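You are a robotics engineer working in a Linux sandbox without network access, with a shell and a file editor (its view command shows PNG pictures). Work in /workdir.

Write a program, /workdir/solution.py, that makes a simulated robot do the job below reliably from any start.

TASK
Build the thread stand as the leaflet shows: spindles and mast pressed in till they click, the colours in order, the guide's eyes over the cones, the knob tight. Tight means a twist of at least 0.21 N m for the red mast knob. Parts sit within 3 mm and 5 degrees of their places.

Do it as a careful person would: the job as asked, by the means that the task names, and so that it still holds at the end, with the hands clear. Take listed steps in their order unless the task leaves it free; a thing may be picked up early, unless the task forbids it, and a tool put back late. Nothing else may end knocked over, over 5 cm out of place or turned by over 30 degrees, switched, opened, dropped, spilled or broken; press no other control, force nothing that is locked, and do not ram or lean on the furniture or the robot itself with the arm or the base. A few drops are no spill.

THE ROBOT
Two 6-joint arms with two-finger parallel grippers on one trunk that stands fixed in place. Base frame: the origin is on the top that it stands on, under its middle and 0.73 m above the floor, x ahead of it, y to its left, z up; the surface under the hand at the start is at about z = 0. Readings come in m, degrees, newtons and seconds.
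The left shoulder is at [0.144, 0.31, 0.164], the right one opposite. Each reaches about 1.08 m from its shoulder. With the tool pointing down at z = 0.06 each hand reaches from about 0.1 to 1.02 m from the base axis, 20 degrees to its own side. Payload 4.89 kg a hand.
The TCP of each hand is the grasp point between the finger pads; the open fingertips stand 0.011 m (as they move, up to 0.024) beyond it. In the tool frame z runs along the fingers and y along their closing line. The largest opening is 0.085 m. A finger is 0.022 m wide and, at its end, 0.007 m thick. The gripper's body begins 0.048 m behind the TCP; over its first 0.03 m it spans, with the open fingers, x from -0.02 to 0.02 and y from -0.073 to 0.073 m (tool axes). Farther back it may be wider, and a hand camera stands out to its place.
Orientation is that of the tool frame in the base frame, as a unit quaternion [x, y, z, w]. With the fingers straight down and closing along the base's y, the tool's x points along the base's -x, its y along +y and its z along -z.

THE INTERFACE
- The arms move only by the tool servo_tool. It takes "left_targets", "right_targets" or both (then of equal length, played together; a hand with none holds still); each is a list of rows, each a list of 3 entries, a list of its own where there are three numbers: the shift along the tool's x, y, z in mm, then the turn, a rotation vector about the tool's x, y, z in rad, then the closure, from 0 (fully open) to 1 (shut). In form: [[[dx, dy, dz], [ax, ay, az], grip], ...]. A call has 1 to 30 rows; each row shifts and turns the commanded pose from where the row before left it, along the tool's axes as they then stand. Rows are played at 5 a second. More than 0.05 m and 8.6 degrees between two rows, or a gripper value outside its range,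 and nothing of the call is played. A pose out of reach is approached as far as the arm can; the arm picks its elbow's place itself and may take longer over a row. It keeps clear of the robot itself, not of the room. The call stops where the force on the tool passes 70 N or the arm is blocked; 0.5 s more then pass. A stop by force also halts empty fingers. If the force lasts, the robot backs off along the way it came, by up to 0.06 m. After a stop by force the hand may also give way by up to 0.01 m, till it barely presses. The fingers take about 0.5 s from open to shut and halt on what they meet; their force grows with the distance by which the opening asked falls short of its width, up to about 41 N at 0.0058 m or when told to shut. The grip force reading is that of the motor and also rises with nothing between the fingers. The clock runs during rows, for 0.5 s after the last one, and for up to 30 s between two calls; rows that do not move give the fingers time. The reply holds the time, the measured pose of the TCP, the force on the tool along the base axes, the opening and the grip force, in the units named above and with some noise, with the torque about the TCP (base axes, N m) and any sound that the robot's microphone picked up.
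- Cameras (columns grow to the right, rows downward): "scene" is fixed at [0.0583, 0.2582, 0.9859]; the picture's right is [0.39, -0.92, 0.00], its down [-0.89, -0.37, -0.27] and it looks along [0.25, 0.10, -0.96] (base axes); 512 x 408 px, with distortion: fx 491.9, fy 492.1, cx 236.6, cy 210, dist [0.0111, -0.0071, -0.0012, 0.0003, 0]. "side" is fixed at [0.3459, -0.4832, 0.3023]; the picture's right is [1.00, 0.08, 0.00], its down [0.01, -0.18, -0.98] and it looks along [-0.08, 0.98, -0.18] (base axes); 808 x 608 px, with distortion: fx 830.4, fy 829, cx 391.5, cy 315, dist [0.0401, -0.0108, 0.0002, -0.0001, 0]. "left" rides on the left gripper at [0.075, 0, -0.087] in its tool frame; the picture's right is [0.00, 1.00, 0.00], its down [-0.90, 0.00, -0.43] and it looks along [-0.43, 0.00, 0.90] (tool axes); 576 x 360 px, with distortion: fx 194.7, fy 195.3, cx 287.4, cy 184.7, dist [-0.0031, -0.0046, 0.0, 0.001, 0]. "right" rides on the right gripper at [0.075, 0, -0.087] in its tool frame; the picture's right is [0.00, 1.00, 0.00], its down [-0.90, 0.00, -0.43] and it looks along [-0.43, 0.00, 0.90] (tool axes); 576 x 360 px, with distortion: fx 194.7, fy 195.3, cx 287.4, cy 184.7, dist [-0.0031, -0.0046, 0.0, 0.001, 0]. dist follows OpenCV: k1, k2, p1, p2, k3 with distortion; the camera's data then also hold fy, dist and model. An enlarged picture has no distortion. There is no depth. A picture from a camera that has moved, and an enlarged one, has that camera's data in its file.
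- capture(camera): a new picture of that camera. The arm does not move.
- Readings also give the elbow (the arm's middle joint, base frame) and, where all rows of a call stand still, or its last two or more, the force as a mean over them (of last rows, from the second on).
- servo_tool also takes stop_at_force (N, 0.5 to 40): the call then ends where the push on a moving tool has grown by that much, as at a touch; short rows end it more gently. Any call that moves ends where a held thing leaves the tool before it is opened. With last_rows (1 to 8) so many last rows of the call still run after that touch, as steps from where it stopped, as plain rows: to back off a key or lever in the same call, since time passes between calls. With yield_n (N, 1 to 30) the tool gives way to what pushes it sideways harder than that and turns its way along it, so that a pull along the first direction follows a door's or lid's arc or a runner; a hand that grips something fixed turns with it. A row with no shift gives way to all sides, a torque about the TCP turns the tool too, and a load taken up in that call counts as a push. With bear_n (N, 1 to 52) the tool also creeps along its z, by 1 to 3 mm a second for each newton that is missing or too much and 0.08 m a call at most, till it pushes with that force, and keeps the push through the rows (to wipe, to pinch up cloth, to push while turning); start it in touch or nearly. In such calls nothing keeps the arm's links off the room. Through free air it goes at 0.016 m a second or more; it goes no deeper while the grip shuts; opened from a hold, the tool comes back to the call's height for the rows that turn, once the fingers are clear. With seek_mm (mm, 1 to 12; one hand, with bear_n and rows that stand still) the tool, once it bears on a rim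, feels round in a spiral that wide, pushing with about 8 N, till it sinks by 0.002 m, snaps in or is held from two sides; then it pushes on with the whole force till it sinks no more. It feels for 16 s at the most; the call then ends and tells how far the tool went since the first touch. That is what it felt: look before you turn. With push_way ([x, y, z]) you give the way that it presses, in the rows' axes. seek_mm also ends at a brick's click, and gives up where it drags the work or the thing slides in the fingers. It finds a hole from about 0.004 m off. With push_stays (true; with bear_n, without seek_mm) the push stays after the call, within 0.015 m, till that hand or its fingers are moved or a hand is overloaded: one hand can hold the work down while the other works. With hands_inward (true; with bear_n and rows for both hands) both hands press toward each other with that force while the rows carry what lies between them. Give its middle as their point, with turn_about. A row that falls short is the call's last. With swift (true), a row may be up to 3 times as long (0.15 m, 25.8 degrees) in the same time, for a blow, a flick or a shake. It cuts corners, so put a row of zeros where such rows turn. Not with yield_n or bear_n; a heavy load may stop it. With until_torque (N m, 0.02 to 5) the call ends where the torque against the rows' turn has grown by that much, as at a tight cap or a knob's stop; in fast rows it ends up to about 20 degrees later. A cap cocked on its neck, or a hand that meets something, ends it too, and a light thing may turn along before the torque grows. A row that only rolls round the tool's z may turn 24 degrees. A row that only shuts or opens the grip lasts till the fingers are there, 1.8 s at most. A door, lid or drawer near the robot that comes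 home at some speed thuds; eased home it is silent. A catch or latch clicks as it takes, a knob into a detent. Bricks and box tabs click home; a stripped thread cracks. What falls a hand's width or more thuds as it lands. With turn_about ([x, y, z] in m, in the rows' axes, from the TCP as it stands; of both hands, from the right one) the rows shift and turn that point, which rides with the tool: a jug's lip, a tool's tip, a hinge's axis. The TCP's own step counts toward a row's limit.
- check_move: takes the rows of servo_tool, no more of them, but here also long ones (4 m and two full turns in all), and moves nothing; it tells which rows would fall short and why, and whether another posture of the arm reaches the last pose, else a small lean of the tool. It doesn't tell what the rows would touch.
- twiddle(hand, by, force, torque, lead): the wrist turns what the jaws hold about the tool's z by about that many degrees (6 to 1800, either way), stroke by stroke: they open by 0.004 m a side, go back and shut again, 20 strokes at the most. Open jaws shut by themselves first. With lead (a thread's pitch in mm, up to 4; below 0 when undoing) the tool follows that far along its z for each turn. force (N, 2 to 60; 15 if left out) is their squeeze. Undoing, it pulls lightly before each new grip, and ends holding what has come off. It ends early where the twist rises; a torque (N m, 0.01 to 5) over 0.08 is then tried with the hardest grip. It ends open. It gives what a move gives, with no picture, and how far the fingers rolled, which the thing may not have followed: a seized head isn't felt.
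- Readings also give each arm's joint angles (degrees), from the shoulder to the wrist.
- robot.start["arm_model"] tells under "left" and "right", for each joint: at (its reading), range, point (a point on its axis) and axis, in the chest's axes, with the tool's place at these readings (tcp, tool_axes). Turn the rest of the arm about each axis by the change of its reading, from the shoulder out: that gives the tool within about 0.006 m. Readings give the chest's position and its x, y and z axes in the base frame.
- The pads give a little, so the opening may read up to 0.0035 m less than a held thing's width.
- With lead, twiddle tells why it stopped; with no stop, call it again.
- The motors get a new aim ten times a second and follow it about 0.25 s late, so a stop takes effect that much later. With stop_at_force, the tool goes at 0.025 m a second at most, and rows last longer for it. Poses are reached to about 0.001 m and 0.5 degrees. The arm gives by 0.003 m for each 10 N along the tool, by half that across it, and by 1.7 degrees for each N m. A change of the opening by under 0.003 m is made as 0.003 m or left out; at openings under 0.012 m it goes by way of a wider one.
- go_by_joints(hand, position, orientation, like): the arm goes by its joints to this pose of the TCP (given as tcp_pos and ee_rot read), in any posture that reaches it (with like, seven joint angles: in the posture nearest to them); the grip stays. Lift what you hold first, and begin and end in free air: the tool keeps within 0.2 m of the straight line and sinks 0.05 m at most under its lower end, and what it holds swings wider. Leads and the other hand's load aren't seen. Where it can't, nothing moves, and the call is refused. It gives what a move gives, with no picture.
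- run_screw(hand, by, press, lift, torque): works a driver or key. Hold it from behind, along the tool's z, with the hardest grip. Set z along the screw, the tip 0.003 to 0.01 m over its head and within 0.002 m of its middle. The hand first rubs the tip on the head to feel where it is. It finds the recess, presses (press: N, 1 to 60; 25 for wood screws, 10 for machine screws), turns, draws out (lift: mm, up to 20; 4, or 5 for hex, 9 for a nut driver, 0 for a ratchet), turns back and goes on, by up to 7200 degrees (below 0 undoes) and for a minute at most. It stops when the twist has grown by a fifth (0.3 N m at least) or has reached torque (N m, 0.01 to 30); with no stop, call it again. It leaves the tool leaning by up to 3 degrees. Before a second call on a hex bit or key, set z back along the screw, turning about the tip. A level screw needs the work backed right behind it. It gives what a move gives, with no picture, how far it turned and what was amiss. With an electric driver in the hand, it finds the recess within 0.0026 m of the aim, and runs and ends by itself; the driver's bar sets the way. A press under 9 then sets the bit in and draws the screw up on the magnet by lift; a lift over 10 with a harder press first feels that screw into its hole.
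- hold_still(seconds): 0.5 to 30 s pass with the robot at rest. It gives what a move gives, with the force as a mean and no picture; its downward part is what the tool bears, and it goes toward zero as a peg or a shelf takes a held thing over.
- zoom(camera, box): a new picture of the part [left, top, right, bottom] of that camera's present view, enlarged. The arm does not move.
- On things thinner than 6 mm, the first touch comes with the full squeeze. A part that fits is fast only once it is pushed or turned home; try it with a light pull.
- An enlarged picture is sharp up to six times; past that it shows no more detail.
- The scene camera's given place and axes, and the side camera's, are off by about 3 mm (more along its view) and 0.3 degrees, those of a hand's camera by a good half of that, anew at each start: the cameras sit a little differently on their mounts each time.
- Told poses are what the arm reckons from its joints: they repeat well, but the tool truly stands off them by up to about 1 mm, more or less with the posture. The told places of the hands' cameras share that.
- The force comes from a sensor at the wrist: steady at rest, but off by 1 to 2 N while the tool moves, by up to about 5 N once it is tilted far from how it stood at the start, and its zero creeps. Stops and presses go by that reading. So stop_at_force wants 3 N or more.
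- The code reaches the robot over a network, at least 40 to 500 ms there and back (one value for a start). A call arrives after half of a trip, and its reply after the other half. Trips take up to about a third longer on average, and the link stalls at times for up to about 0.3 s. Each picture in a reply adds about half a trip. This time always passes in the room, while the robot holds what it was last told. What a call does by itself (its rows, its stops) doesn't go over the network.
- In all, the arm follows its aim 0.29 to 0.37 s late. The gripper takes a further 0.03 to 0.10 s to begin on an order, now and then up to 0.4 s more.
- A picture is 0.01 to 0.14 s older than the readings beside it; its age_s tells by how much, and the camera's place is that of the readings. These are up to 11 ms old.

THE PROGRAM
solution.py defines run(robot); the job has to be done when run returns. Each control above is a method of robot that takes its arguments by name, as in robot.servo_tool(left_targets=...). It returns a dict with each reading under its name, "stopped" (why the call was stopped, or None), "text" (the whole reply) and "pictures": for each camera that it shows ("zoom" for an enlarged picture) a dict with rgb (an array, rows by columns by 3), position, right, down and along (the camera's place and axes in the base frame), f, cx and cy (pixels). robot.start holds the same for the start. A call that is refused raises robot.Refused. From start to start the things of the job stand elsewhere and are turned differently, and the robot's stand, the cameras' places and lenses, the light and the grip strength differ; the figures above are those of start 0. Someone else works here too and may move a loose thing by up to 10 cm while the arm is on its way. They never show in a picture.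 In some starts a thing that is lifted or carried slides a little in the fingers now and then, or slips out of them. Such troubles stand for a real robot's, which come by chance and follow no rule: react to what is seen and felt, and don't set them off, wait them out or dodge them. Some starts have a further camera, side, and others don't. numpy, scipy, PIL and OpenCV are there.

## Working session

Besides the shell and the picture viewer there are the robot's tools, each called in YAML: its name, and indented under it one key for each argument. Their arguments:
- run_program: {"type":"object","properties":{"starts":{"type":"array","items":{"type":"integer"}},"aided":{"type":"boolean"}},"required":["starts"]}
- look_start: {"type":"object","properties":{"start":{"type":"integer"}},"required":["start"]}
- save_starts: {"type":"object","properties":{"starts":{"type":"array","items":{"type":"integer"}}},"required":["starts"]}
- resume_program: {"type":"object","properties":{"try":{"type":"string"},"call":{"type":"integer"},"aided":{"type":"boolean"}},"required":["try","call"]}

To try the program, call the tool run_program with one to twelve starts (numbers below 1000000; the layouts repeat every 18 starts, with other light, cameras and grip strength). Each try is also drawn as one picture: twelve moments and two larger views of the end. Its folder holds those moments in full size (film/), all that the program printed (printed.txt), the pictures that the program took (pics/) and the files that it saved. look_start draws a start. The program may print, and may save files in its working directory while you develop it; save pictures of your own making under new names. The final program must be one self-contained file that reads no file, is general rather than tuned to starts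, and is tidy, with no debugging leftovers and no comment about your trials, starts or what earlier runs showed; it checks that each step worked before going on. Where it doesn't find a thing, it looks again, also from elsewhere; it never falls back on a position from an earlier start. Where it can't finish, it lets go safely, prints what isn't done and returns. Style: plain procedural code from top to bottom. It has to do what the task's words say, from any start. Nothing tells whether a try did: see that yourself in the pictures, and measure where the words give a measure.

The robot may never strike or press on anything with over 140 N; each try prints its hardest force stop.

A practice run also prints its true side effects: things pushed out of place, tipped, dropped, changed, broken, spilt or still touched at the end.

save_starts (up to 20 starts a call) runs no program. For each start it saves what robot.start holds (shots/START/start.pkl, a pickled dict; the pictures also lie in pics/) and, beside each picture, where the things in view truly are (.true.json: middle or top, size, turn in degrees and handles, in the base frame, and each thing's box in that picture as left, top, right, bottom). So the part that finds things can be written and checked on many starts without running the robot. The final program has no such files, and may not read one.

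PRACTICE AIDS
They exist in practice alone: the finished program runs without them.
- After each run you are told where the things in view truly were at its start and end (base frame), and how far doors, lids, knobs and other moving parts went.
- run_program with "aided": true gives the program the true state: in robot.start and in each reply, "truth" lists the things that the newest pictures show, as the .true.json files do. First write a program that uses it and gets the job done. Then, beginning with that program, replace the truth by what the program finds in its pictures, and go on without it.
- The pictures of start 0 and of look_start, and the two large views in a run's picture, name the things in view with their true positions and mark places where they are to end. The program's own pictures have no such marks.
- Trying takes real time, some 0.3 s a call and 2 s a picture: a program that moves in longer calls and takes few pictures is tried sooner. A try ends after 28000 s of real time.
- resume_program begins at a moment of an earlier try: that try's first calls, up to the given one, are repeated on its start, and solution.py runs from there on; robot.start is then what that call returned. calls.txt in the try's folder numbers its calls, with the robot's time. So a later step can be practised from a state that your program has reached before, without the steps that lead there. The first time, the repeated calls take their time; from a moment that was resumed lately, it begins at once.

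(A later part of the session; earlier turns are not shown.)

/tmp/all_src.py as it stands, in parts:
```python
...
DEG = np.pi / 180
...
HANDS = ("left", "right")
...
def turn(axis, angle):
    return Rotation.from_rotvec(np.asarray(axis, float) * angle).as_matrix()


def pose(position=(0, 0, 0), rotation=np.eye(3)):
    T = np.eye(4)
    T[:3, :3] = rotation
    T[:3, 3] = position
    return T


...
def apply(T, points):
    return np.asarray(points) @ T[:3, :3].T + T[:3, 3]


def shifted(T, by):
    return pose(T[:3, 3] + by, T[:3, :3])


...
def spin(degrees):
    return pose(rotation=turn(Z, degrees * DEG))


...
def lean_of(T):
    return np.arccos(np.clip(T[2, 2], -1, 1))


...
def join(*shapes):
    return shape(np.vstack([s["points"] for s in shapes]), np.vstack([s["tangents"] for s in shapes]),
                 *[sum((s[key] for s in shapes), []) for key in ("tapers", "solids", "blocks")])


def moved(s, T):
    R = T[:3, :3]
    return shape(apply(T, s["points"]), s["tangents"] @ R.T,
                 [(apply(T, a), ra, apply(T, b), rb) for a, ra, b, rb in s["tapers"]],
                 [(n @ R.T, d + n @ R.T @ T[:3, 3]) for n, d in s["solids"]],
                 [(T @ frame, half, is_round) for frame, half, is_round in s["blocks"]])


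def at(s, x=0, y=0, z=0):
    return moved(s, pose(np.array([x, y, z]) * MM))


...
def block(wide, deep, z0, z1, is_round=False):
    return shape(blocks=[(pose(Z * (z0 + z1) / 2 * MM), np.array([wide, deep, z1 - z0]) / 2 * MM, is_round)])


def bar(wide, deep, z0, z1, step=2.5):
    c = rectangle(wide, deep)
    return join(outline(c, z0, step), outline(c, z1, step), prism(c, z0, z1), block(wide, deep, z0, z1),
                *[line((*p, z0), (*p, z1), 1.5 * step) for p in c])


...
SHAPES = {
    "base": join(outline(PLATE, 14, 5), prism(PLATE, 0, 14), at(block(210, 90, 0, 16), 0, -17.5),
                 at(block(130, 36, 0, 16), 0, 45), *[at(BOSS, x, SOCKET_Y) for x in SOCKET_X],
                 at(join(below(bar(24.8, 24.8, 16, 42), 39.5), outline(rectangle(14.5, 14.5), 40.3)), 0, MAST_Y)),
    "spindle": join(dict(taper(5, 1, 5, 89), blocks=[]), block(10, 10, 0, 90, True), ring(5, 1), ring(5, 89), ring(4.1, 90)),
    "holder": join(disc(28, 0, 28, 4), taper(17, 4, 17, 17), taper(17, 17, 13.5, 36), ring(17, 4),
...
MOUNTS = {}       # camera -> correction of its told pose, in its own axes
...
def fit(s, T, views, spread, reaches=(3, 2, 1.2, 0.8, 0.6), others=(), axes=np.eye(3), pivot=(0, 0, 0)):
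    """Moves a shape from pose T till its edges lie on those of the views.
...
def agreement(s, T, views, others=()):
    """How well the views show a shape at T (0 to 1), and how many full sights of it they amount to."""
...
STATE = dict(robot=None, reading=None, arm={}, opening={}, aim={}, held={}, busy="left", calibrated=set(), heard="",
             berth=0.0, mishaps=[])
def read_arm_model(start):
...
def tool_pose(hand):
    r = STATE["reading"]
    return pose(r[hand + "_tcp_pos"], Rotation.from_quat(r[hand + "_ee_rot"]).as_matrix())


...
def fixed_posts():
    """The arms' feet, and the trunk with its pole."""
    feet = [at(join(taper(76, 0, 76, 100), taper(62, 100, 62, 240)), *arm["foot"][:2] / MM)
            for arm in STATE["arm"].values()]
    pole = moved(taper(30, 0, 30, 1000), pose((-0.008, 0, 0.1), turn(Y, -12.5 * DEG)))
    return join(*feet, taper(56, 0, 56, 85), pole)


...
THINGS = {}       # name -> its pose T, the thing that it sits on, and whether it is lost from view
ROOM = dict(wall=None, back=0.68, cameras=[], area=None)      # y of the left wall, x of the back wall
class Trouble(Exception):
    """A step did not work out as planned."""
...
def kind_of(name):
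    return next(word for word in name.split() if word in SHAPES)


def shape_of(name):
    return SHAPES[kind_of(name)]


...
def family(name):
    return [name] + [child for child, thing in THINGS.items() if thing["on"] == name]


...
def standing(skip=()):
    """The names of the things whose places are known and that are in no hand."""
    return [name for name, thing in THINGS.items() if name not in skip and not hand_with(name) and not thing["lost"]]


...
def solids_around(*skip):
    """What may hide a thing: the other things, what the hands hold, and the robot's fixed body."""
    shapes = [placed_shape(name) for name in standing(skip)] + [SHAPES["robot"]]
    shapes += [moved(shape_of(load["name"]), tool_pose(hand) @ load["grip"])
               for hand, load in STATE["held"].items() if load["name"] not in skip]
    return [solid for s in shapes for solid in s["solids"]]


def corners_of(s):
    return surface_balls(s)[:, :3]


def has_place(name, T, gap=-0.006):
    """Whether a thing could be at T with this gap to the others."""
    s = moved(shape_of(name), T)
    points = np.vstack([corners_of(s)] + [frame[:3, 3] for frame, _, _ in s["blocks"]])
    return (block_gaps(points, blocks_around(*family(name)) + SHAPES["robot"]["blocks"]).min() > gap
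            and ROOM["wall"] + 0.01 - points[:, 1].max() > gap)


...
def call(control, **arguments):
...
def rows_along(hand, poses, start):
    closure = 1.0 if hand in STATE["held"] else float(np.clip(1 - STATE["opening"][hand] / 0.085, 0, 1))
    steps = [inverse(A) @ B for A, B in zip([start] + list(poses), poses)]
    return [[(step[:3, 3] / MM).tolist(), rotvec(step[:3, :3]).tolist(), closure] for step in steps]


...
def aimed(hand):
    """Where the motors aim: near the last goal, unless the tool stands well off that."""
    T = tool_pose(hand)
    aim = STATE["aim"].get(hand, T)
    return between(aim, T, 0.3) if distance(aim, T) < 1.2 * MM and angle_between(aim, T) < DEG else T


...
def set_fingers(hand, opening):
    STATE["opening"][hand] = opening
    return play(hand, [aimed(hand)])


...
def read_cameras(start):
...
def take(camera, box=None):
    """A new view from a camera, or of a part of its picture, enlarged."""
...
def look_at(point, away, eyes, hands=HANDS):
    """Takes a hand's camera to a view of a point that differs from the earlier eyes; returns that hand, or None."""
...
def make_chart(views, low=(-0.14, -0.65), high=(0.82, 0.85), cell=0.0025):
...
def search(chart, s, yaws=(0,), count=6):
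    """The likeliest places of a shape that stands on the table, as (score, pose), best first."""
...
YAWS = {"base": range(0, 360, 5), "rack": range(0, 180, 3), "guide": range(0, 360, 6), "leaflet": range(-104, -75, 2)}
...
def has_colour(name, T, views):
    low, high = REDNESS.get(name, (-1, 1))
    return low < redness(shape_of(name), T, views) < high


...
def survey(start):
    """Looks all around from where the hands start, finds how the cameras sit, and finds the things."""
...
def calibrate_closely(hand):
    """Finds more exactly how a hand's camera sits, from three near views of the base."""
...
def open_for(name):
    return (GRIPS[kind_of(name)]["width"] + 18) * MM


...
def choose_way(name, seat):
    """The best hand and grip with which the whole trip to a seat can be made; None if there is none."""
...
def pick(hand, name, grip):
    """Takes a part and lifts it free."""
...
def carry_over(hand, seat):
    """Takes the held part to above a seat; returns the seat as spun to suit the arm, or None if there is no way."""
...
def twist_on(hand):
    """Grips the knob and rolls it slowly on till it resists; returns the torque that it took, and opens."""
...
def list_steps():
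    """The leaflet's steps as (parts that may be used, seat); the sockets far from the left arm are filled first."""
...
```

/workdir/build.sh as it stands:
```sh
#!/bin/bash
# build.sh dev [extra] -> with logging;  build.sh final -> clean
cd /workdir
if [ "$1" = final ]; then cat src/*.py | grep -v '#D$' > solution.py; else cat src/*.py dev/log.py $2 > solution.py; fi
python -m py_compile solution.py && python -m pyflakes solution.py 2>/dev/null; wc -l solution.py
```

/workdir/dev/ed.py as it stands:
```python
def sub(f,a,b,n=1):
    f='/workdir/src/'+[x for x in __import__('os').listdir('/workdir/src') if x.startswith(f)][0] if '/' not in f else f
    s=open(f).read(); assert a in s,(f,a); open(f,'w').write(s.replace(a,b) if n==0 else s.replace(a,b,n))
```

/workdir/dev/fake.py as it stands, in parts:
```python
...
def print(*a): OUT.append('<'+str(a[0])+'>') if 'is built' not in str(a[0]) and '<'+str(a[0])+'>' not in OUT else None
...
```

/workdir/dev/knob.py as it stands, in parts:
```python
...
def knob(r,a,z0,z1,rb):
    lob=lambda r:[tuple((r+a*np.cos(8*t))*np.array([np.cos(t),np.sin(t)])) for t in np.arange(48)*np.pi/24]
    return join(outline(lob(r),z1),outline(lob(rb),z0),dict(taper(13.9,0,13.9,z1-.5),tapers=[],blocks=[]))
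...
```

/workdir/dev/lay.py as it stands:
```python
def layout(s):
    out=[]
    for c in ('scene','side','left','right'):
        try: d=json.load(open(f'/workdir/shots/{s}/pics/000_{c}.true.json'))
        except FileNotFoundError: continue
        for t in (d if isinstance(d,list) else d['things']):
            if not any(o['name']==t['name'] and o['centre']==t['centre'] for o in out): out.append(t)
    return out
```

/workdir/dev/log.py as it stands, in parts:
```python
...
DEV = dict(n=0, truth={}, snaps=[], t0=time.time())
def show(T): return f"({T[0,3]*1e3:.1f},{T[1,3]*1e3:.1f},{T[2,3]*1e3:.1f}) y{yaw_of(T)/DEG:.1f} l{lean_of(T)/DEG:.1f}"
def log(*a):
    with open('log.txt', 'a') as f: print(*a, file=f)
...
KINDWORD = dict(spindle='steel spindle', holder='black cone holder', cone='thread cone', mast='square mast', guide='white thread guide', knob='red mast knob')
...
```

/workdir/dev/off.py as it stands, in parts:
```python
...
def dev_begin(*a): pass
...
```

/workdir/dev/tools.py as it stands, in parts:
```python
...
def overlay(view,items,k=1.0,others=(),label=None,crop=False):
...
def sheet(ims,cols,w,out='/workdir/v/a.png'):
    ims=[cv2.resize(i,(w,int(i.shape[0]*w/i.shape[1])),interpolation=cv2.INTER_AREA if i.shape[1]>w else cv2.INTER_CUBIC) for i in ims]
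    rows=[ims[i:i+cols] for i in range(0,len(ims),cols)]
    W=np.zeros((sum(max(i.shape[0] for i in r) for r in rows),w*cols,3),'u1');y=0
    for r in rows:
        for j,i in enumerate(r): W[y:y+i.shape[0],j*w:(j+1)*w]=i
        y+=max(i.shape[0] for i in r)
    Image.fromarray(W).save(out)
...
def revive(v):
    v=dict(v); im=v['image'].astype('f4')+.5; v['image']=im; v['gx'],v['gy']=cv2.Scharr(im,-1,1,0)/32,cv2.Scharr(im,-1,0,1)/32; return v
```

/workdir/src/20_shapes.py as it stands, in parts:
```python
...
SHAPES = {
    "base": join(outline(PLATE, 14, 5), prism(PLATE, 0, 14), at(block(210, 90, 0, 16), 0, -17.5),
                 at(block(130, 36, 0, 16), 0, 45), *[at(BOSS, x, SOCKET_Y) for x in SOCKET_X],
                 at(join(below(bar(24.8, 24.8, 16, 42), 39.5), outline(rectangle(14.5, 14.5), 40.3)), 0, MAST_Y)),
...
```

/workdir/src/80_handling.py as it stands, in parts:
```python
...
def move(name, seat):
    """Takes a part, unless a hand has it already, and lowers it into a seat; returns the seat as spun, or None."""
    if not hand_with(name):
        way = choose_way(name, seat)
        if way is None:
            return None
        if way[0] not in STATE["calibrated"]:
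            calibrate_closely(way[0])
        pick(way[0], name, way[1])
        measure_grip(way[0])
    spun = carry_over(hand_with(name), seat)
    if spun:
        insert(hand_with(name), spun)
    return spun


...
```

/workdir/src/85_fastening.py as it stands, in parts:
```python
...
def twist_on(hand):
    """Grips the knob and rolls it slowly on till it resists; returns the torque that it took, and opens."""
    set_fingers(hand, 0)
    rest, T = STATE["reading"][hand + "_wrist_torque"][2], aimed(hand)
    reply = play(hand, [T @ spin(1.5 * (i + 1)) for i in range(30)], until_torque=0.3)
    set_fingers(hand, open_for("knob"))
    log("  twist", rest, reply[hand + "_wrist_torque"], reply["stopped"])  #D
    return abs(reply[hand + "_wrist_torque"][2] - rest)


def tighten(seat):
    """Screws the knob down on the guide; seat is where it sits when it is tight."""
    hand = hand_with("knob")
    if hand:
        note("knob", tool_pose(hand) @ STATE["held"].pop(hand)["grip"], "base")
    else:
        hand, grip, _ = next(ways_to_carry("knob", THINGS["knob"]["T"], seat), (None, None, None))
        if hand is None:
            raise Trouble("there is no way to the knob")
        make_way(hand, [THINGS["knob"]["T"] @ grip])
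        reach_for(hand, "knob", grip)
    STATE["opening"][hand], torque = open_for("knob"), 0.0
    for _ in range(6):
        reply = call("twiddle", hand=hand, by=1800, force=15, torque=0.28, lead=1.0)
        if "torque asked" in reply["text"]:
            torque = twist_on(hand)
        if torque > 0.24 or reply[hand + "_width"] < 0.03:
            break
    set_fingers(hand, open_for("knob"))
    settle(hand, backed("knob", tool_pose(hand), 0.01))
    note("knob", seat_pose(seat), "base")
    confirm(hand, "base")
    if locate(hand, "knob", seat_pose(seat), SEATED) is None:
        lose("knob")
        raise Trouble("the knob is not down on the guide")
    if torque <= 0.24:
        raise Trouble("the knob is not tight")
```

```bash
cd /workdir; cat > /tmp/e.py <<'EOF'
exec(open('dev/ed.py').read())
sub('80', '''        way = choose_way(name, seat)
        if way is None:
            return None
        if way[0] not in STATE["calibrated"]:
            calibrate_closely(way[0])
        pick(''', '''        way = choose_way(name, seat)
        while way and way[0] not in STATE["calibrated"]:
            calibrate_closely(way[0])
            way = choose_way(name, seat)
        if way is None:
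            return None
        pick(''')
sub('85', '''    """Grips the knob and rolls it slowly on till it resists; returns the torque that it took, and opens."""
    set_fingers(hand, 0)
    rest, T = STATE["reading"][hand + "_wrist_torque"][2], aimed(hand)
    reply = play(hand, [T @ spin(1.5 * (i + 1)) for i in range(30)], until_torque=0.3)
    set_fingers(hand, open_for("knob"))
    log("  twist", rest, reply[hand + "_wrist_torque"], reply["stopped"])  #D
    return abs(reply[hand + "_wrist_torque"][2] - rest)
''', '''    """Grips the knob, rolls it slowly on and opens; tells whether it resisted with the torque of a tight knob."""
    set_fingers(hand, 0)
    reply = play(hand, [aimed(hand) @ spin(1.5 * (i + 1)) for i in range(30)], until_torque=0.3)
    set_fingers(hand, open_for("knob"))
    log("  twist", reply[hand + "_wrist_torque"], reply["stopped"])  #D
    return "torque grew" in (reply["stopped"] or "")
''')
sub('85', '''    STATE["opening"][hand], torque = open_for("knob"), 0.0''', '''    STATE["opening"][hand] = open_for("knob")''')
sub('85', '''        if "torque asked" in reply["text"]:
            torque = twist_on(hand)
        if torque > 0.24 or reply[hand + "_width"] < 0.03:
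''', '''        tight = "torque asked" in reply["text"] and twist_on(hand)
        if tight or reply[hand + "_width"] < 0.03:
''')
sub('85', '''    if torque <= 0.24:''', '''    if not tight:''')
sub('20', '''at(block(210, 90, 0, 16), 0, -17.5),
                 at(block(130, 36, 0, 16), 0, 45)''', '''at(block(210, 90, -8, 16), 0, -17.5),
                 at(block(130, 36, -8, 16), 0, 45)''')
EOF
python /tmp/e.py
cat > dev/x12.py <<'EOF'

DROP = dict(at=None)
_rows_along = rows_along
_play = play
def play(hand, poses, **options):
    if DROP['at'] is not None and hand in STATE['held'] and len(poses) > 6 and not options:
        rows = rows_along(hand, poses, aimed(hand)); k = min(int(DROP['at']), len(rows) - 2); DROP['at'] = None
        load = STATE['held'].pop(hand); w = load['width'] + 0.004; STATE['opening'][hand] = w
        for r in rows[k:]: r[2] = 1 - w / 0.085
        rows = rows[:k + 5]
        log('DROP', load['name'], k, show(poses[k] @ load['grip']))
        reply = call('servo_tool', **{hand + '_targets': rows[:30]}); STATE['aim'].pop(hand, None)
        THINGS[load['name']] = dict(T=tool_pose(hand) @ load['grip'], on=None, lost=True)
        raise Trouble('dropped')
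    return _play(hand, poses, **options)
def slim(v):
    v = {k: x for k, x in v.items() if k not in ('gx', 'gy')}; v['image'] = v['image'].clip(0, 255).astype('u1'); return v
def run(robot):
    dev_begin(robot)
    STATE.update(robot=robot, reading=robot.start, opening={hand: 0.085 for hand in HANDS})
    read_arm_model(robot.start); read_cameras(robot.start); survey(robot.start)
    rng = np.random.default_rng(int(robot.start['left_tcp_pos'][0] * 1e4))
    steps = list_steps(); out = []
    for names, seat in [steps[i] for i in (0, 1, 2, 3, 6, 7, 11, 10, 9)]:
        try:
            name = [n for n in names if n in THINGS][0]
            if kind_of(name) in ('cone', 'holder', 'knob', 'guide'): seat = dict(seat, T=pose(seat['T'][:3, 3] * [1, 1, 0] + [0, 0, 0.06]), depth=0.04)
            way = choose_way(name, seat)
            if way is None: log('no way', name); continue
            if way[0] not in STATE['calibrated']: calibrate_closely(way[0]); way = choose_way(name, seat)
            pick(way[0], name, way[1]); DROP['at'] = rng.integers(1, 9)
            carry_over(way[0], seat)
        except Trouble as t:
            log('trouble', t)
            if 'dropped' not in str(t) and 'between' not in str(t): continue
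        hand = STATE['busy']; views = [take(hand)]; eyes = []; last = THINGS[name]['T']
        tr = [t for t in DEV.get('last', []) if KINDWORD[kind_of(name)] in t['name']]
        if kind_of(name) in ('spindle', 'mast', 'cone'):
            for i in range(3):
                h = look_at(last[:3, 3] * [1, 1, 0], 0.24, eyes)
                if h: views.append(take(h))
            views.append(take('scene'))
        else: views.append(take('scene'))
        tr = [t for t in DEV.get('last', []) if KINDWORD[kind_of(name)] in t['name']]
        log('LANDED', name, [(t['centre'], t['yaw'], t['tilt']) for t in tr])
        out.append(dict(name=name, views=[slim(v) for v in views], things={k: dict(v) for k, v in THINGS.items()}, room=dict(ROOM), mounts=dict(MOUNTS), arm=STATE['arm'], truth=DEV['last']))
        del THINGS[name]
        pickle.dump(out, open('drops.pkl', 'wb'))
EOF
./build.sh dev dev/x12.py
```

```text
2061 solution.py
```

run_program:
  starts: [13,15,16,17]
  aided: true

```text
start 13: the program ran to its end; ended at 369 s after 177 calls; force stops 0; side effects: none; picture: runs/025_start13/film.png
truly, at the start (base frame, m): thread stand base middle [0.21, 0.264, 0.021], turned -11.0 degrees; black cone holder middle [0.347, -0.017, 0.018], turned -8.0 degrees; pink thread cone middle [0.512, -0.03, 0.054], turned -98.0 degrees; black cone holder middle [0.293, 0.08, 0.018], turned -58.0 degrees; cream thread cone middle [0.161, 0.019, 0.054], turned 34.0 degrees; black cone holder middle [0.395, 0.095, 0.018], turned -98.0 degrees; teal thread cone middle [0.106, 0.124, 0.054], turned 10.0 degrees; white thread guide middle [0.432, 0.278, 0.009], turned -75.0 degrees; steel spindle middle [0.2, 0.498, 0.055], turned -105.0 degrees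; steel spindle middle [0.249, 0.485, 0.055], turned -105.0 degrees; steel spindle middle [0.297, 0.472, 0.055], turned -105.0 degrees; square mast middle [0.348, 0.459, 0.124], turned -105.0 degrees; red mast knob middle [0.47, 0.459, 0.01], turned 92.0 degrees; spindle block middle [0.273, 0.479, 0.017], turned -105.0 degrees; red drum middle [0.425, -0.15, 0.026], turned -90.0 degrees; blue tape roll middle [0.29, -0.15, 0.024], turned -90.0 degrees
truly, at the end (base frame, m): thread stand base middle [0.21, 0.264, 0.021], turned -11.0 degrees; black cone holder middle [0.347, -0.017, 0.018], turned -8.0 degrees; pink thread cone middle [0.512, -0.03, 0.054], turned -98.0 degrees; black cone holder middle [0.285, 0.165, 0.027], turned -57.0 degrees; cream thread cone middle [0.161, 0.02, 0.054], turned 35.0 degrees; black cone holder middle [0.395, 0.095, 0.018], turned -98.0 degrees; teal thread cone middle [0.15, 0.119, 0.023], turned -37.0 degrees; white thread guide middle [0.444, 0.283, 0.009], turned -73.0 degrees; steel spindle middle [0.27, 0.583, 0.005], turned -97.0 degrees; steel spindle middle [0.229, 0.337, 0.005], turned -119.0 degrees; steel spindle middle [0.297, 0.472, 0.055], turned -105.0 degrees; square mast middle [0.28, 0.328, 0.114], turned -109.0 degrees; red mast knob middle [0.47, 0.459, 0.01], turned 92.0 degrees; spindle block middle [0.273, 0.479, 0.017], turned -105.0 degrees; blue tape roll middle [0.29, -0.15, 0.024], turned -90.0 degrees; red drum middle [0.425, -0.15, 0.026], turned -90.0 degrees

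start 15: the program ran to its end; ended at 281 s after 172 calls; force stops 0; side effects: none; picture: runs/025_start15/film.png
truly, at the start (base frame, m): thread stand base middle [0.137, 0.199, 0.021], turned 148.0 degrees; black cone holder middle [0.209, -0.009, 0.018], turned 61.0 degrees; pink thread cone middle [0.426, -0.021, 0.054], turned -147.0 degrees; black cone holder middle [0.306, 0.172, 0.018], turned 88.0 degrees; cream thread cone middle [0.113, -0.006, 0.054], turned -56.0 degrees; black cone holder middle [0.322, 0.047, 0.018], turned 39.0 degrees; teal thread cone middle [0.255, -0.105, 0.054], turned -106.0 degrees; white thread guide middle [0.402, 0.245, 0.009], turned -95.0 degrees; steel spindle middle [0.265, 0.383, 0.055], turned -88.0 degrees; steel spindle middle [0.315, 0.385, 0.055], turned -88.0 degrees; steel spindle middle [0.365, 0.387, 0.055], turned -88.0 degrees; square mast middle [0.417, 0.389, 0.124], turned -88.0 degrees; red mast knob middle [0.182, 0.413, 0.01], turned -100.0 degrees; spindle block middle [0.34, 0.386, 0.017], turned -88.0 degrees; thread stand leaflet middle [0.579, 0.2, 0.133], turned -90.0 degrees; red drum middle [0.375, -0.2, 0.026], turned -90.0 degrees
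truly, at the end (base frame, m): thread stand base middle [0.137, 0.199, 0.021], turned 148.0 degrees; black cone holder middle [0.209, -0.009, 0.018], turned 61.0 degrees; pink thread cone middle [0.426, -0.021, 0.054], turned -147.0 degrees; black cone holder middle [0.367, 0.063, 0.02], turned 92.0 degrees; cream thread cone middle [0.132, 0.041, 0.054], turned -47.0 degrees; black cone holder middle [0.321, 0.047, 0.018], turned 38.0 degrees; teal thread cone middle [0.255, -0.105, 0.054], turned -106.0 degrees; white thread guide middle [0.424, 0.24, 0.009], turned -97.0 degrees; steel spindle middle [0.265, 0.384, 0.055], turned -93.0 degrees; steel spindle middle [0.315, 0.385, 0.055], turned -106.0 degrees; steel spindle middle [0.385, 0.387, 0.069], turned -78.0 degrees; square mast middle [0.425, 0.389, 0.124], turned -88.0 degrees; red mast knob middle [0.182, 0.413, 0.01], turned -100.0 degrees; spindle block middle [0.34, 0.386, 0.017], turned -88.0 degrees; thread stand leaflet middle [0.579, 0.2, 0.133], turned -90.0 degrees

start 16: the program ran to its end; ended at 342 s after 199 calls; force stops 0; side effects: ts spindle3 was dropped, not set down; ts teal was dropped, not set down; ts spindle2 was dropped, not set down; picture: runs/025_start16/film.png
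truly, at the start (base frame, m): thread stand base middle [0.235, 0.209, 0.021], turned -89.0 degrees; black cone holder middle [0.097, 0.065, 0.018], turned -55.0 degrees; pink thread cone middle [0.398, -0.034, 0.054], turned -163.0 degrees; black cone holder middle [0.269, 0.002, 0.018], turned -114.0 degrees; cream thread cone middle [0.112, -0.095, 0.054], turned -61.0 degrees; black cone holder middle [0.399, 0.07, 0.018], turned 104.0 degrees; teal thread cone middle [0.047, 0.172, 0.054], turned 36.0 degrees; white thread guide middle [0.377, 0.212, 0.009], turned -92.0 degrees; steel spindle middle [0.218, 0.375, 0.055], turned -93.0 degrees; steel spindle middle [0.268, 0.372, 0.055], turned -93.0 degrees; steel spindle middle [0.318, 0.369, 0.055], turned -93.0 degrees; square mast middle [0.371, 0.367, 0.124], turned -93.0 degrees; red mast knob middle [0.034, 0.257, 0.01], turned -140.0 degrees; spindle block middle [0.293, 0.371, 0.017], turned -93.0 degrees; thread stand leaflet middle [0.579, 0.2, 0.133], turned -90.0 degrees; red drum middle [0.375, -0.2, 0.026], turned -90.0 degrees
truly, at the end (base frame, m): thread stand base middle [0.235, 0.209, 0.021], turned -89.0 degrees; black cone holder middle [0.097, 0.065, 0.018], turned -55.0 degrees; pink thread cone middle [0.398, -0.034, 0.054], turned -163.0 degrees; black cone holder middle [0.269, 0.002, 0.018], turned -114.0 degrees; cream thread cone middle [0.113, -0.091, 0.054], turned -62.0 degrees; black cone holder middle [0.409, 0.053, 0.018], turned 102.0 degrees; teal thread cone middle [0.144, 0.132, 0.054], turned 17.0 degrees; white thread guide middle [0.346, 0.215, 0.009], turned -90.0 degrees; steel spindle middle [0.218, 0.375, 0.055], turned -103.0 degrees; steel spindle middle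 [0.245, 0.212, 0.021], turned -166.0 degrees; steel spindle middle [0.388, 0.118, 0.007], turned -159.0 degrees; square mast middle [0.37, 0.367, 0.124], turned -93.0 degrees; red mast knob middle [0.034, 0.257, 0.01], turned -140.0 degrees; spindle block middle [0.293, 0.371, 0.017], turned -93.0 degrees; thread stand leaflet middle [0.579, 0.2, 0.133], turned -90.0 degrees

start 17: the program ran to its end; ended at 291 s after 171 calls; force stops 0; side effects: ts mast was dropped, not set down; ts spindle1 was dropped, not set down; ts cream was dropped, not set down; ts teal was dropped, not set down; picture: runs/025_start17/film.png
truly, at the start (base frame, m): thread stand base middle [0.31, 0.219, 0.021], turned -90.0 degrees; black cone holder middle [0.065, 0.195, 0.018], turned -176.0 degrees; pink thread cone middle [0.526, -0.038, 0.054], turned -154.0 degrees; black cone holder middle [0.181, 0.167, 0.018], turned -13.0 degrees; cream thread cone middle [0.261, 0.03, 0.054], turned -79.0 degrees; black cone holder middle [0.457, 0.069, 0.018], turned 153.0 degrees; teal thread cone middle [0.369, -0.02, 0.054], turned 14.0 degrees; white thread guide middle [0.456, 0.24, 0.009], turned -77.0 degrees; steel spindle middle [0.237, 0.484, 0.055], turned -99.0 degrees; steel spindle middle [0.286, 0.477, 0.055], turned -99.0 degrees; steel spindle middle [0.336, 0.469, 0.055], turned -99.0 degrees; square mast middle [0.388, 0.461, 0.124], turned -99.0 degrees; red mast knob middle [0.155, 0.315, 0.01], turned 169.0 degrees; spindle block middle [0.311, 0.473, 0.017], turned -99.0 degrees; red drum middle [0.425, -0.15, 0.026], turned -90.0 degrees; blue tape roll middle [0.29, -0.15, 0.024], turned -90.0 degrees
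truly, at the end (base frame, m): thread stand base middle [0.31, 0.219, 0.021], turned -90.0 degrees; black cone holder middle [0.065, 0.195, 0.018], turned -176.0 degrees; pink thread cone middle [0.526, -0.038, 0.054], turned -154.0 degrees; black cone holder middle [0.181, 0.167, 0.018], turned -13.0 degrees; cream thread cone middle [0.266, 0.051, 0.054], turned -80.0 degrees; black cone holder middle [0.41, 0.137, 0.02], turned 28.0 degrees; teal thread cone middle [0.337, 0.076, 0.054], turned 4.0 degrees; white thread guide middle [0.464, 0.242, 0.009], turned -77.0 degrees; steel spindle middle [0.351, 0.342, 0.005], turned -146.0 degrees; steel spindle middle [0.288, 0.376, 0.005], turned -170.0 degrees; steel spindle middle [0.379, 0.448, 0.039], turned -132.0 degrees; square mast middle [0.398, 0.382, 0.114], turned -96.0 degrees; red mast knob middle [0.155, 0.315, 0.01], turned 169.0 degrees; dispenser leaflet middle [0.629, -0.35, 0.133], turned -90.0 degrees; thread stand leaflet middle [0.631, 0.311, 0.133], turned -90.0 degrees; black brake knob middle [0.455, -0.405, 0.01], turned -90.0 degrees
```

```bash
cd /workdir; python - <<'EOF'
import glob,re,ast
for d in sorted(glob.glob('/workdir/runs/025*')):
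    L=open(d+'/log.txt').read().split('\n'); print(d[-7:])
    for l in L:
        if l.startswith('DROP'): drop=l
        if l.startswith('LANDED'):
            v=ast.literal_eval(l[l.index('['):]); print('  ',drop[5:].split(' y')[0],'->',[x for x in v if x[2] or len(v)==1 ] or 'upright')
        if l.startswith(('no way','trouble')) and 'dropped' not in l: print('  ',l)
EOF
```

```text
start13
   spindle 1 3 (244.9,471.0,137.5) -> upright
   spindle 2 3 (272.1,459.4,146.9) -> [([0.27, 0.583, 0.005], -97.0, 90)]
   trouble the fingers met something on the way to the spindle 3
   holder 1 7 (275.2,215.0,137.0) -> [([0.285, 0.165, 0.027], -57.0, 21)]
   teal cone 7 (211.3,198.2,141.5) -> [([0.15, 0.119, 0.023], -37.0, 94)]
   cream cone 1 (160.0,17.7,74.3) -> [([0.15, 0.119, 0.023], -37.0, 94)]
   no way knob
   guide 5 (405.3,298.2,140.4) -> [([0.444, 0.283, 0.009], -73.0, 0)]
   mast 7 (249.6,314.0,149.0) -> [([0.28, 0.328, 0.114], -109.0, 0)]
start15
   spindle 1 4 (268.7,361.5,146.8) -> upright
   spindle 2 1 (314.7,385.5,85.8) -> upright
   spindle 3 4 (329.1,371.9,160.0) -> [([0.385, 0.387, 0.069], -78.0, 30)]
   spindle 3 4 (329.1,371.9,160.0) -> upright
   holder 1 6 (374.6,50.7,143.3) -> upright
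   cream cone 5 (128.9,57.2,151.8) -> upright
   no way knob
   guide 3 (429.6,243.5,140.9) -> [([0.424, 0.24, 0.009], -97.0, 0)]
   trouble the mast is not where it was
start16
   spindle 1 2 (217.3,374.4,119.7) -> upright
   spindle 2 7 (223.0,241.6,146.6) -> [([0.245, 0.212, 0.021], -166.0, 90)]
   spindle 3 7 (322.5,165.6,215.7) -> [([0.245, 0.212, 0.021], -166.0, 90), ([0.371, 0.114, 0.012], -149.0, 94)]
   trouble the holder 1 is not where it was
   teal cone 6 (144.4,131.6,126.8) -> upright
   cream cone 3 (114.3,-88.0,143.8) -> upright
   no way knob
   guide 5 (341.9,214.1,138.9) -> [([0.346, 0.215, 0.009], -90.0, 0)]
   mast 2 (346.7,392.1,98.7) -> [([0.37, 0.367, 0.124], -93.0, 0)]
start17
   spindle 1 6 (313.4,388.3,152.3) -> [([0.351, 0.342, 0.005], -146.0, 90)]
   spindle 2 4 (285.1,406.7,83.4) -> [([0.351, 0.342, 0.005], -146.0, 90), ([0.288, 0.376, 0.005], -170.0, 90)]
   spindle 3 3 (344.3,502.6,101.5) -> [([0.351, 0.342, 0.005], -146.0, 90), ([0.288, 0.376, 0.005], -170.0, 90), ([0.379, 0.448, 0.039], -132.0, 90)]
   holder 1 8 (313.9,136.1,142.5) -> upright
   teal cone 7 (320.5,96.9,148.3) -> upright
   cream cone 5 (280.5,89.9,145.0) -> upright
   no way knob
   guide 1 (485.1,246.9,76.1) -> [([0.464, 0.242, 0.009], -77.0, 0)]
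   mast 6 (393.0,345.5,149.0) -> [([0.398, 0.382, 0.114], -96.0, 0)]
```

```bash
cd /workdir; cat > dev/dr.py <<'EOF'
exec(open('/workdir/dev/off.py').read())
KW=dict(spindle='steel spindle', holder='black cone holder', cone='thread cone', mast='square mast', guide='white thread guide', knob='red mast knob')
MID=dict(spindle=(0, 0, .045), holder=(0, 0, .018), cone=(0, 0, .054), mast=(0, 0, .114), guide=(0, -.0295, .009), knob=(0, 0, .01))
def cases(runs='025'):
    for f in sorted(glob.glob(f'/workdir/runs/{runs}*/drops.pkl')):
        for i,c in enumerate(pickle.load(open(f,'rb'))): yield dict(c,id=f.split('start')[1].split('/')[0]+'.'+str(i))
def enter(c):
    THINGS.clear(); THINGS.update({k:dict(v) for k,v in c['things'].items()}); ROOM.update(c['room']); MOUNTS.update(c['mounts']); STATE.update(arm=c['arm'],held={})
    SHAPES.update(posts=fixed_posts(), plate=at(bar(196, 60, 80, 110), -23)); SHAPES["robot"] = join(SHAPES["posts"], SHAPES["plate"])
    return [revive(v) for v in c['views']]
def loose_truth(c):
    k=kind_of(c['name']); known=[apply(THINGS[n]['T'],MID[k]) for n in standing() if kind_of(n)==k]
    return [t for t in c['truth'] if KW[k] in t['name'] and (k!='cone' or c['name'][:4] in t['name']) and all(np.linalg.norm(t['centre']-p)>.006 for p in known)]
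if sys.argv[0].endswith('dr.py'):
    ims=[]
    for c in cases():
        V=enter(c); print(c['id'],c['name'],len(V),[(t['centre'],t['yaw'],t['tilt']) for t in loose_truth(c)])
        if c['id'] in sys.argv: ims+=[overlay(v,[],1,label=c['id']) for v in V[1:4]]
    if ims: sheet(ims,3,576)
EOF
python dev/dr.py 13.1 16.1 17.2 13.6
```

```text
13.0 spindle 1 5 [([0.234, 0.48, 0.079], -117.0, 0)]
13.1 spindle 2 5 [([0.27, 0.583, 0.005], -97.0, 90), ([0.264, 0.469, 0.079], -91.0, 0)]
13.2 holder 1 2 [([0.285, 0.165, 0.027], -57.0, 21)]
13.3 teal cone 5 [([0.15, 0.119, 0.023], -37.0, 94)]
13.4 cream cone 5 [([0.161, 0.02, 0.054], 35.0, 0)]
13.5 guide 2 [([0.444, 0.283, 0.009], -73.0, 0)]
13.6 mast 5 [([0.28, 0.328, 0.114], -109.0, 0)]
15.0 spindle 1 5 [([0.265, 0.384, 0.055], -93.0, 0)]
15.1 spindle 2 5 [([0.265, 0.384, 0.055], -93.0, 0), ([0.315, 0.385, 0.055], -106.0, 0)]
15.2 spindle 3 5 [([0.265, 0.384, 0.055], -93.0, 0), ([0.315, 0.385, 0.055], -106.0, 0), ([0.385, 0.387, 0.069], -78.0, 30)]
15.3 holder 1 2 [([0.207, 0.183, 0.153], 101.0, 0)]
15.4 pink cone 5 []
15.5 cream cone 5 [([0.132, 0.041, 0.054], -47.0, 0)]
15.6 guide 2 [([0.424, 0.24, 0.009], -97.0, 0)]
16.0 spindle 1 5 [([0.218, 0.375, 0.055], -103.0, 0)]
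16.1 spindle 2 5 [([0.218, 0.375, 0.055], -103.0, 0), ([0.245, 0.212, 0.021], -166.0, 90)]
16.2 spindle 3 5 [([0.218, 0.375, 0.055], -103.0, 0), ([0.245, 0.212, 0.021], -166.0, 90), ([0.371, 0.114, 0.012], -149.0, 94)]
16.3 teal cone 5 [([0.144, 0.132, 0.054], 17.0, 0)]
16.4 cream cone 5 [([0.113, -0.091, 0.054], -62.0, 0)]
16.5 guide 2 [([0.346, 0.215, 0.009], -90.0, 0)]
16.6 mast 5 [([0.37, 0.367, 0.124], -93.0, 0)]
17.0 spindle 1 5 [([0.351, 0.342, 0.005], -146.0, 90)]
17.1 spindle 2 5 [([0.351, 0.342, 0.005], -146.0, 90), ([0.288, 0.376, 0.005], -170.0, 90)]
17.2 spindle 3 5 [([0.351, 0.342, 0.005], -146.0, 90), ([0.288, 0.376, 0.005], -170.0, 90), ([0.379, 0.448, 0.039], -132.0, 90)]
17.3 holder 1 2 [([0.332, 0.123, 0.034], 149.0, 0)]
17.4 teal cone 5 [([0.337, 0.076, 0.054], 4.0, 0)]
17.5 cream cone 5 [([0.266, 0.051, 0.054], -80.0, 0)]
17.6 guide 2 [([0.464, 0.242, 0.009], -77.0, 0)]
17.7 mast 5 [([0.398, 0.382, 0.114], -96.0, 0)]
```

View /workdir/v/a.png

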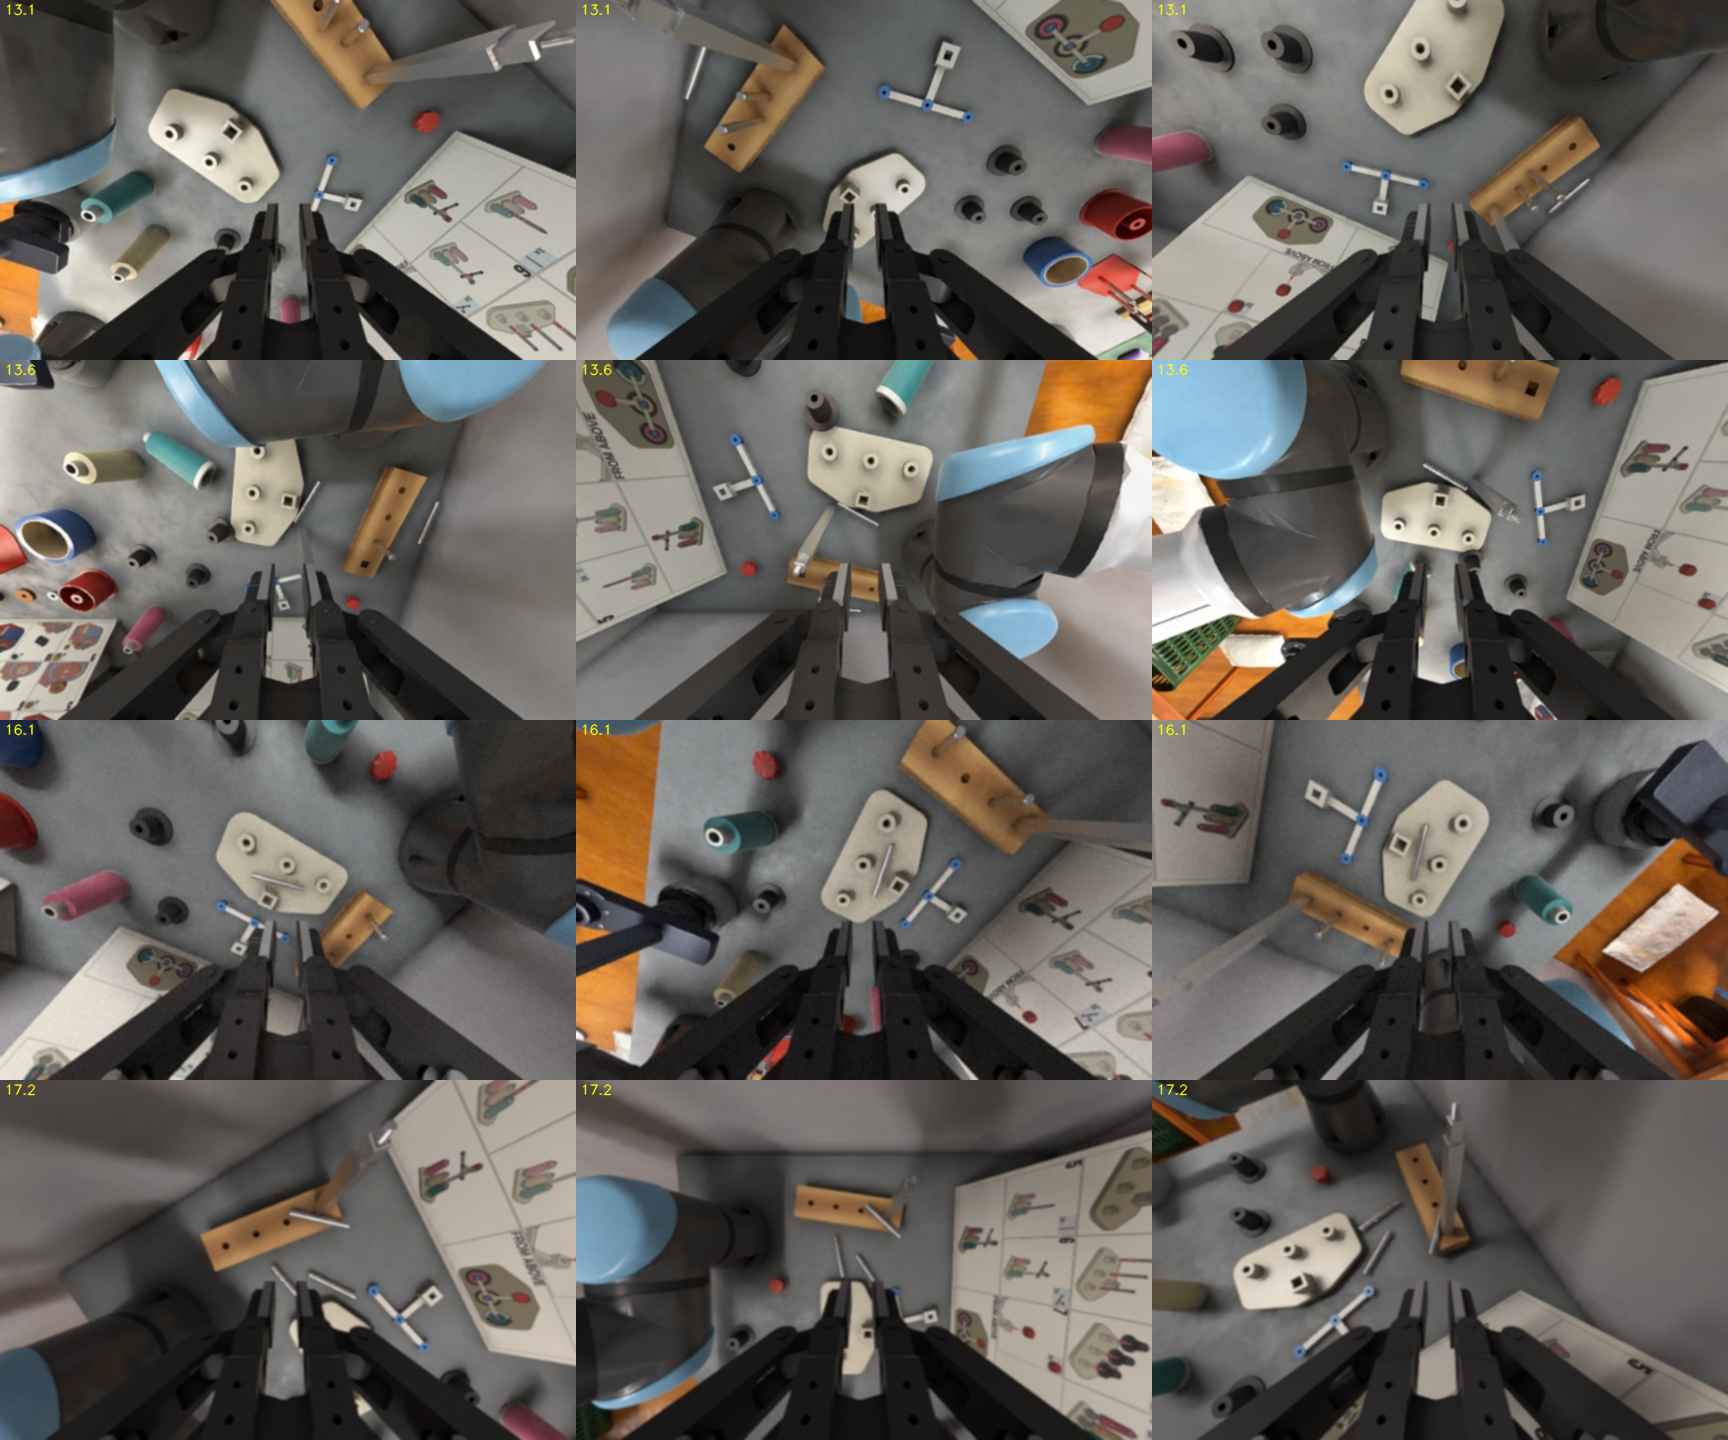

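```bash
cd /workdir; export OMP_NUM_THREADS=1 OPENBLAS_NUM_THREADS=1; cat > dev/dr1.py <<'EOF'
exec(open('/workdir/dev/dr.py').read())
LEANS={"spindle":(0,90,78,62),"mast":(0,90,84,96,76,104),"cone":(0,94),"holder":(0,20),"guide":(0,),"knob":(0,)}
def rests(name):
    for lean,height in product(LEANS[kind_of(name)],(0,.016,.034)):
        T=pose(rotation=turn(Y,lean*DEG)); c=corners_of(moved(shape_of(name),T))
        yield shifted(T,[-c[:,0].mean(),0,height-c[:,2].min()]),(range(0,360,3 if name=='mast' else 6) if lean else range(0,90,15) if name=='mast' else None),lean,height
LOOSE=(8,8,5,5,5,5)
def candidates(name, chart, rest, yaws):
    kind, views, found = kind_of(name), chart["views"], []
    s, around = shape_of(name), solids_around(*family(name))
    for score, T in search(chart, moved(s, rest), yaws or YAWS.get(kind, (0,)), 8):
        if score > 0.13 and has_place(name, T @ rest):
            T = fit(moved(s, rest), T, views, LOOSE, (4, 2.5, 1.5), around) @ rest
            if has_colour(name, T, views) and has_place(name, T):
                found.append((score * agreement(s, T, views, around)[0], T, score))
    return found
for c in cases():
    if c['id'] not in sys.argv: continue
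    V=enter(c); name=c['name']; t0=time.time(); p=THINGS[name]['T'][:2,3]; tr=loose_truth(c)
    chart=make_chart(V[1:4],p-.25,p+.25); out=[]
    for rest,yaws,lean,h in rests(name): out+=[(*x,lean,h) for x in candidates(name,chart,rest,yaws)]
    out.sort(key=lambda x:-x[0]); print(c['id'],name,[(t['centre'],t['yaw'],t['tilt']) for t in tr],f'{time.time()-t0:.0f}s'); seen=[]
    for ce,T,sc,lean,h in out:
        m=apply(T,MID[kind_of(name)])
        if any(np.linalg.norm(m-s)<.01 for s in seen) or len(seen)>3: continue
        seen.append(m); e=min([np.linalg.norm(m-t['centre']) for t in tr] or [9])
        print(f'    {ce:.2f} (s{sc:.2f}) rest {lean},{h}',np.round(m*1e3),f'lean {lean_of(T)/DEG:.0f} err {e*1e3:.0f}')
EOF
(python dev/dr1.py 13.0 13.1 13.2 13.3 13.6 15.2 > /tmp/a1.txt & python dev/dr1.py 16.1 16.2 17.0 17.2 17.7 > /tmp/a2.txt; wait); cat /tmp/a1.txt /tmp/a2.txt
```

```text
13.0 spindle 1 [([0.234, 0.48, 0.079], -117.0, 0)] 4s
    0.36 (s0.55) rest 62,0.034 [509. 174.  59.] lean 65 err 412
    0.36 (s0.38) rest 90,0 [396. 284.   4.] lean 90 err 265
    0.36 (s0.52) rest 62,0.016 [513. 373.  41.] lean 61 err 301
    0.35 (s0.53) rest 62,0.034 [507. 363.  56.] lean 59 err 298
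13.1 spindle 2 [([0.27, 0.583, 0.005], -97.0, 90), ([0.264, 0.469, 0.079], -91.0, 0)] 4s
    0.33 (s0.36) rest 90,0 [395. 285.   4.] lean 90 err 238
    0.29 (s0.29) rest 90,0 [409. 237.   2.] lean 93 err 284
    0.29 (s0.60) rest 62,0.034 [142. 148.  57.] lean 62 err 345
    0.26 (s0.32) rest 90,0.016 [525. 430.  13.] lean 94 err 272
13.2 holder 1 [([0.285, 0.165, 0.027], -57.0, 21)] 1s
    0.35 (s0.41) rest 0,0.034 [381.  92.  47.] lean 0 err 122
    0.31 (s0.37) rest 20,0 [283. 165.  28.] lean 21 err 2
    0.31 (s0.36) rest 20,0.016 [277. 162.  43.] lean 21 err 18
    0.29 (s0.37) rest 20,0.034 [271. 158.  59.] lean 21 err 36
13.3 teal cone [([0.15, 0.119, 0.023], -37.0, 94)] 2s
    0.29 (s0.33) rest 94,0 [149. 119.  22.] lean 93 err 1
    0.10 (s0.21) rest 94,0.016 [160. 128.  35.] lean 92 err 18
13.6 mast [([0.28, 0.328, 0.114], -109.0, 0)] 7s
    0.07 (s0.16) rest 90,0.016 [289. 515.  23.] lean 90 err 208
    0.07 (s0.20) rest 0,0 [151. 146. 115.] lean 1 err 223
    0.07 (s0.18) rest 0,0.016 [150. 158. 127.] lean 1 err 214
    0.06 (s0.17) rest 0,0.034 [286.  92. 145.] lean 0 err 238
15.2 spindle 3 [([0.265, 0.384, 0.055], -93.0, 0), ([0.315, 0.385, 0.055], -106.0, 0), ([0.385, 0.387, 0.069], -78.0, 30)] 4s
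    0.43 (s0.60) rest 62,0.034 [461. 299.  56.] lean 61 err 117
    0.33 (s0.55) rest 62,0.016 [464. 279.  41.] lean 62 err 137
    0.31 (s0.37) rest 90,0 [370. 264.   5.] lean 91 err 139
    0.29 (s0.55) rest 62,0 [463. 201.  24.] lean 64 err 206
16.1 spindle 2 [([0.218, 0.375, 0.055], -103.0, 0), ([0.245, 0.212, 0.021], -166.0, 90)] 5s
    0.36 (s0.42) rest 90,0 [345. 227.   4.] lean 92 err 103
    0.29 (s0.30) rest 78,0 [344. 197.   4.] lean 86 err 102
    0.29 (s0.58) rest 62,0.016 [420.  31.  41.] lean 64 err 253
    0.28 (s0.54) rest 62,0.016 [460.  95.  43.] lean 63 err 246
16.2 spindle 3 [([0.218, 0.375, 0.055], -103.0, 0), ([0.245, 0.212, 0.021], -166.0, 90), ([0.371, 0.114, 0.012], -149.0, 94)] 5s
    0.57 (s0.70) rest 62,0 [368. 119.  21.] lean 64 err 11
    0.42 (s0.56) rest 62,0.016 [485. 128.  42.] lean 62 err 119
    0.37 (s0.40) rest 90,0 [344. 230.   8.] lean 91 err 101
    0.36 (s0.70) rest 62,0.016 [367. 128.  36.] lean 61 err 28
17.0 spindle 1 [([0.351, 0.342, 0.005], -146.0, 90)] 4s
    0.33 (s0.37) rest 90,0 [427. 217.   4.] lean 90 err 146
    0.29 (s0.60) rest 62,0.034 [532. 213.  59.] lean 64 err 229
    0.25 (s0.27) rest 90,0.016 [531. 352.  16.] lean 89 err 180
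    0.24 (s0.55) rest 62,0.034 [ 82. 186.  58.] lean 61 err 315
17.2 spindle 3 [([0.351, 0.342, 0.005], -146.0, 90), ([0.288, 0.376, 0.005], -170.0, 90), ([0.379, 0.448, 0.039], -132.0, 90)] 5s
    0.37 (s0.59) rest 62,0.034 [529. 268.  59.] lean 62 err 201
    0.35 (s0.59) rest 62,0 [422. 246.  24.] lean 65 err 121
    0.33 (s0.61) rest 62,0.034 [138. 241.  54.] lean 62 err 208
    0.32 (s0.60) rest 62,0 [103. 230.  28.] lean 63 err 237
17.7 mast [([0.398, 0.382, 0.114], -96.0, 0)] 7s
    0.07 (s0.16) rest 96,0 [439. 192.  11.] lean 93 err 220
    0.05 (s0.15) rest 96,0.034 [512. 228.  56.] lean 98 err 200
    0.05 (s0.13) rest 90,0.016 [316. 433.  16.] lean 87 err 137
    0.05 (s0.15) rest 90,0.016 [519. 357.  29.] lean 92 err 149
```

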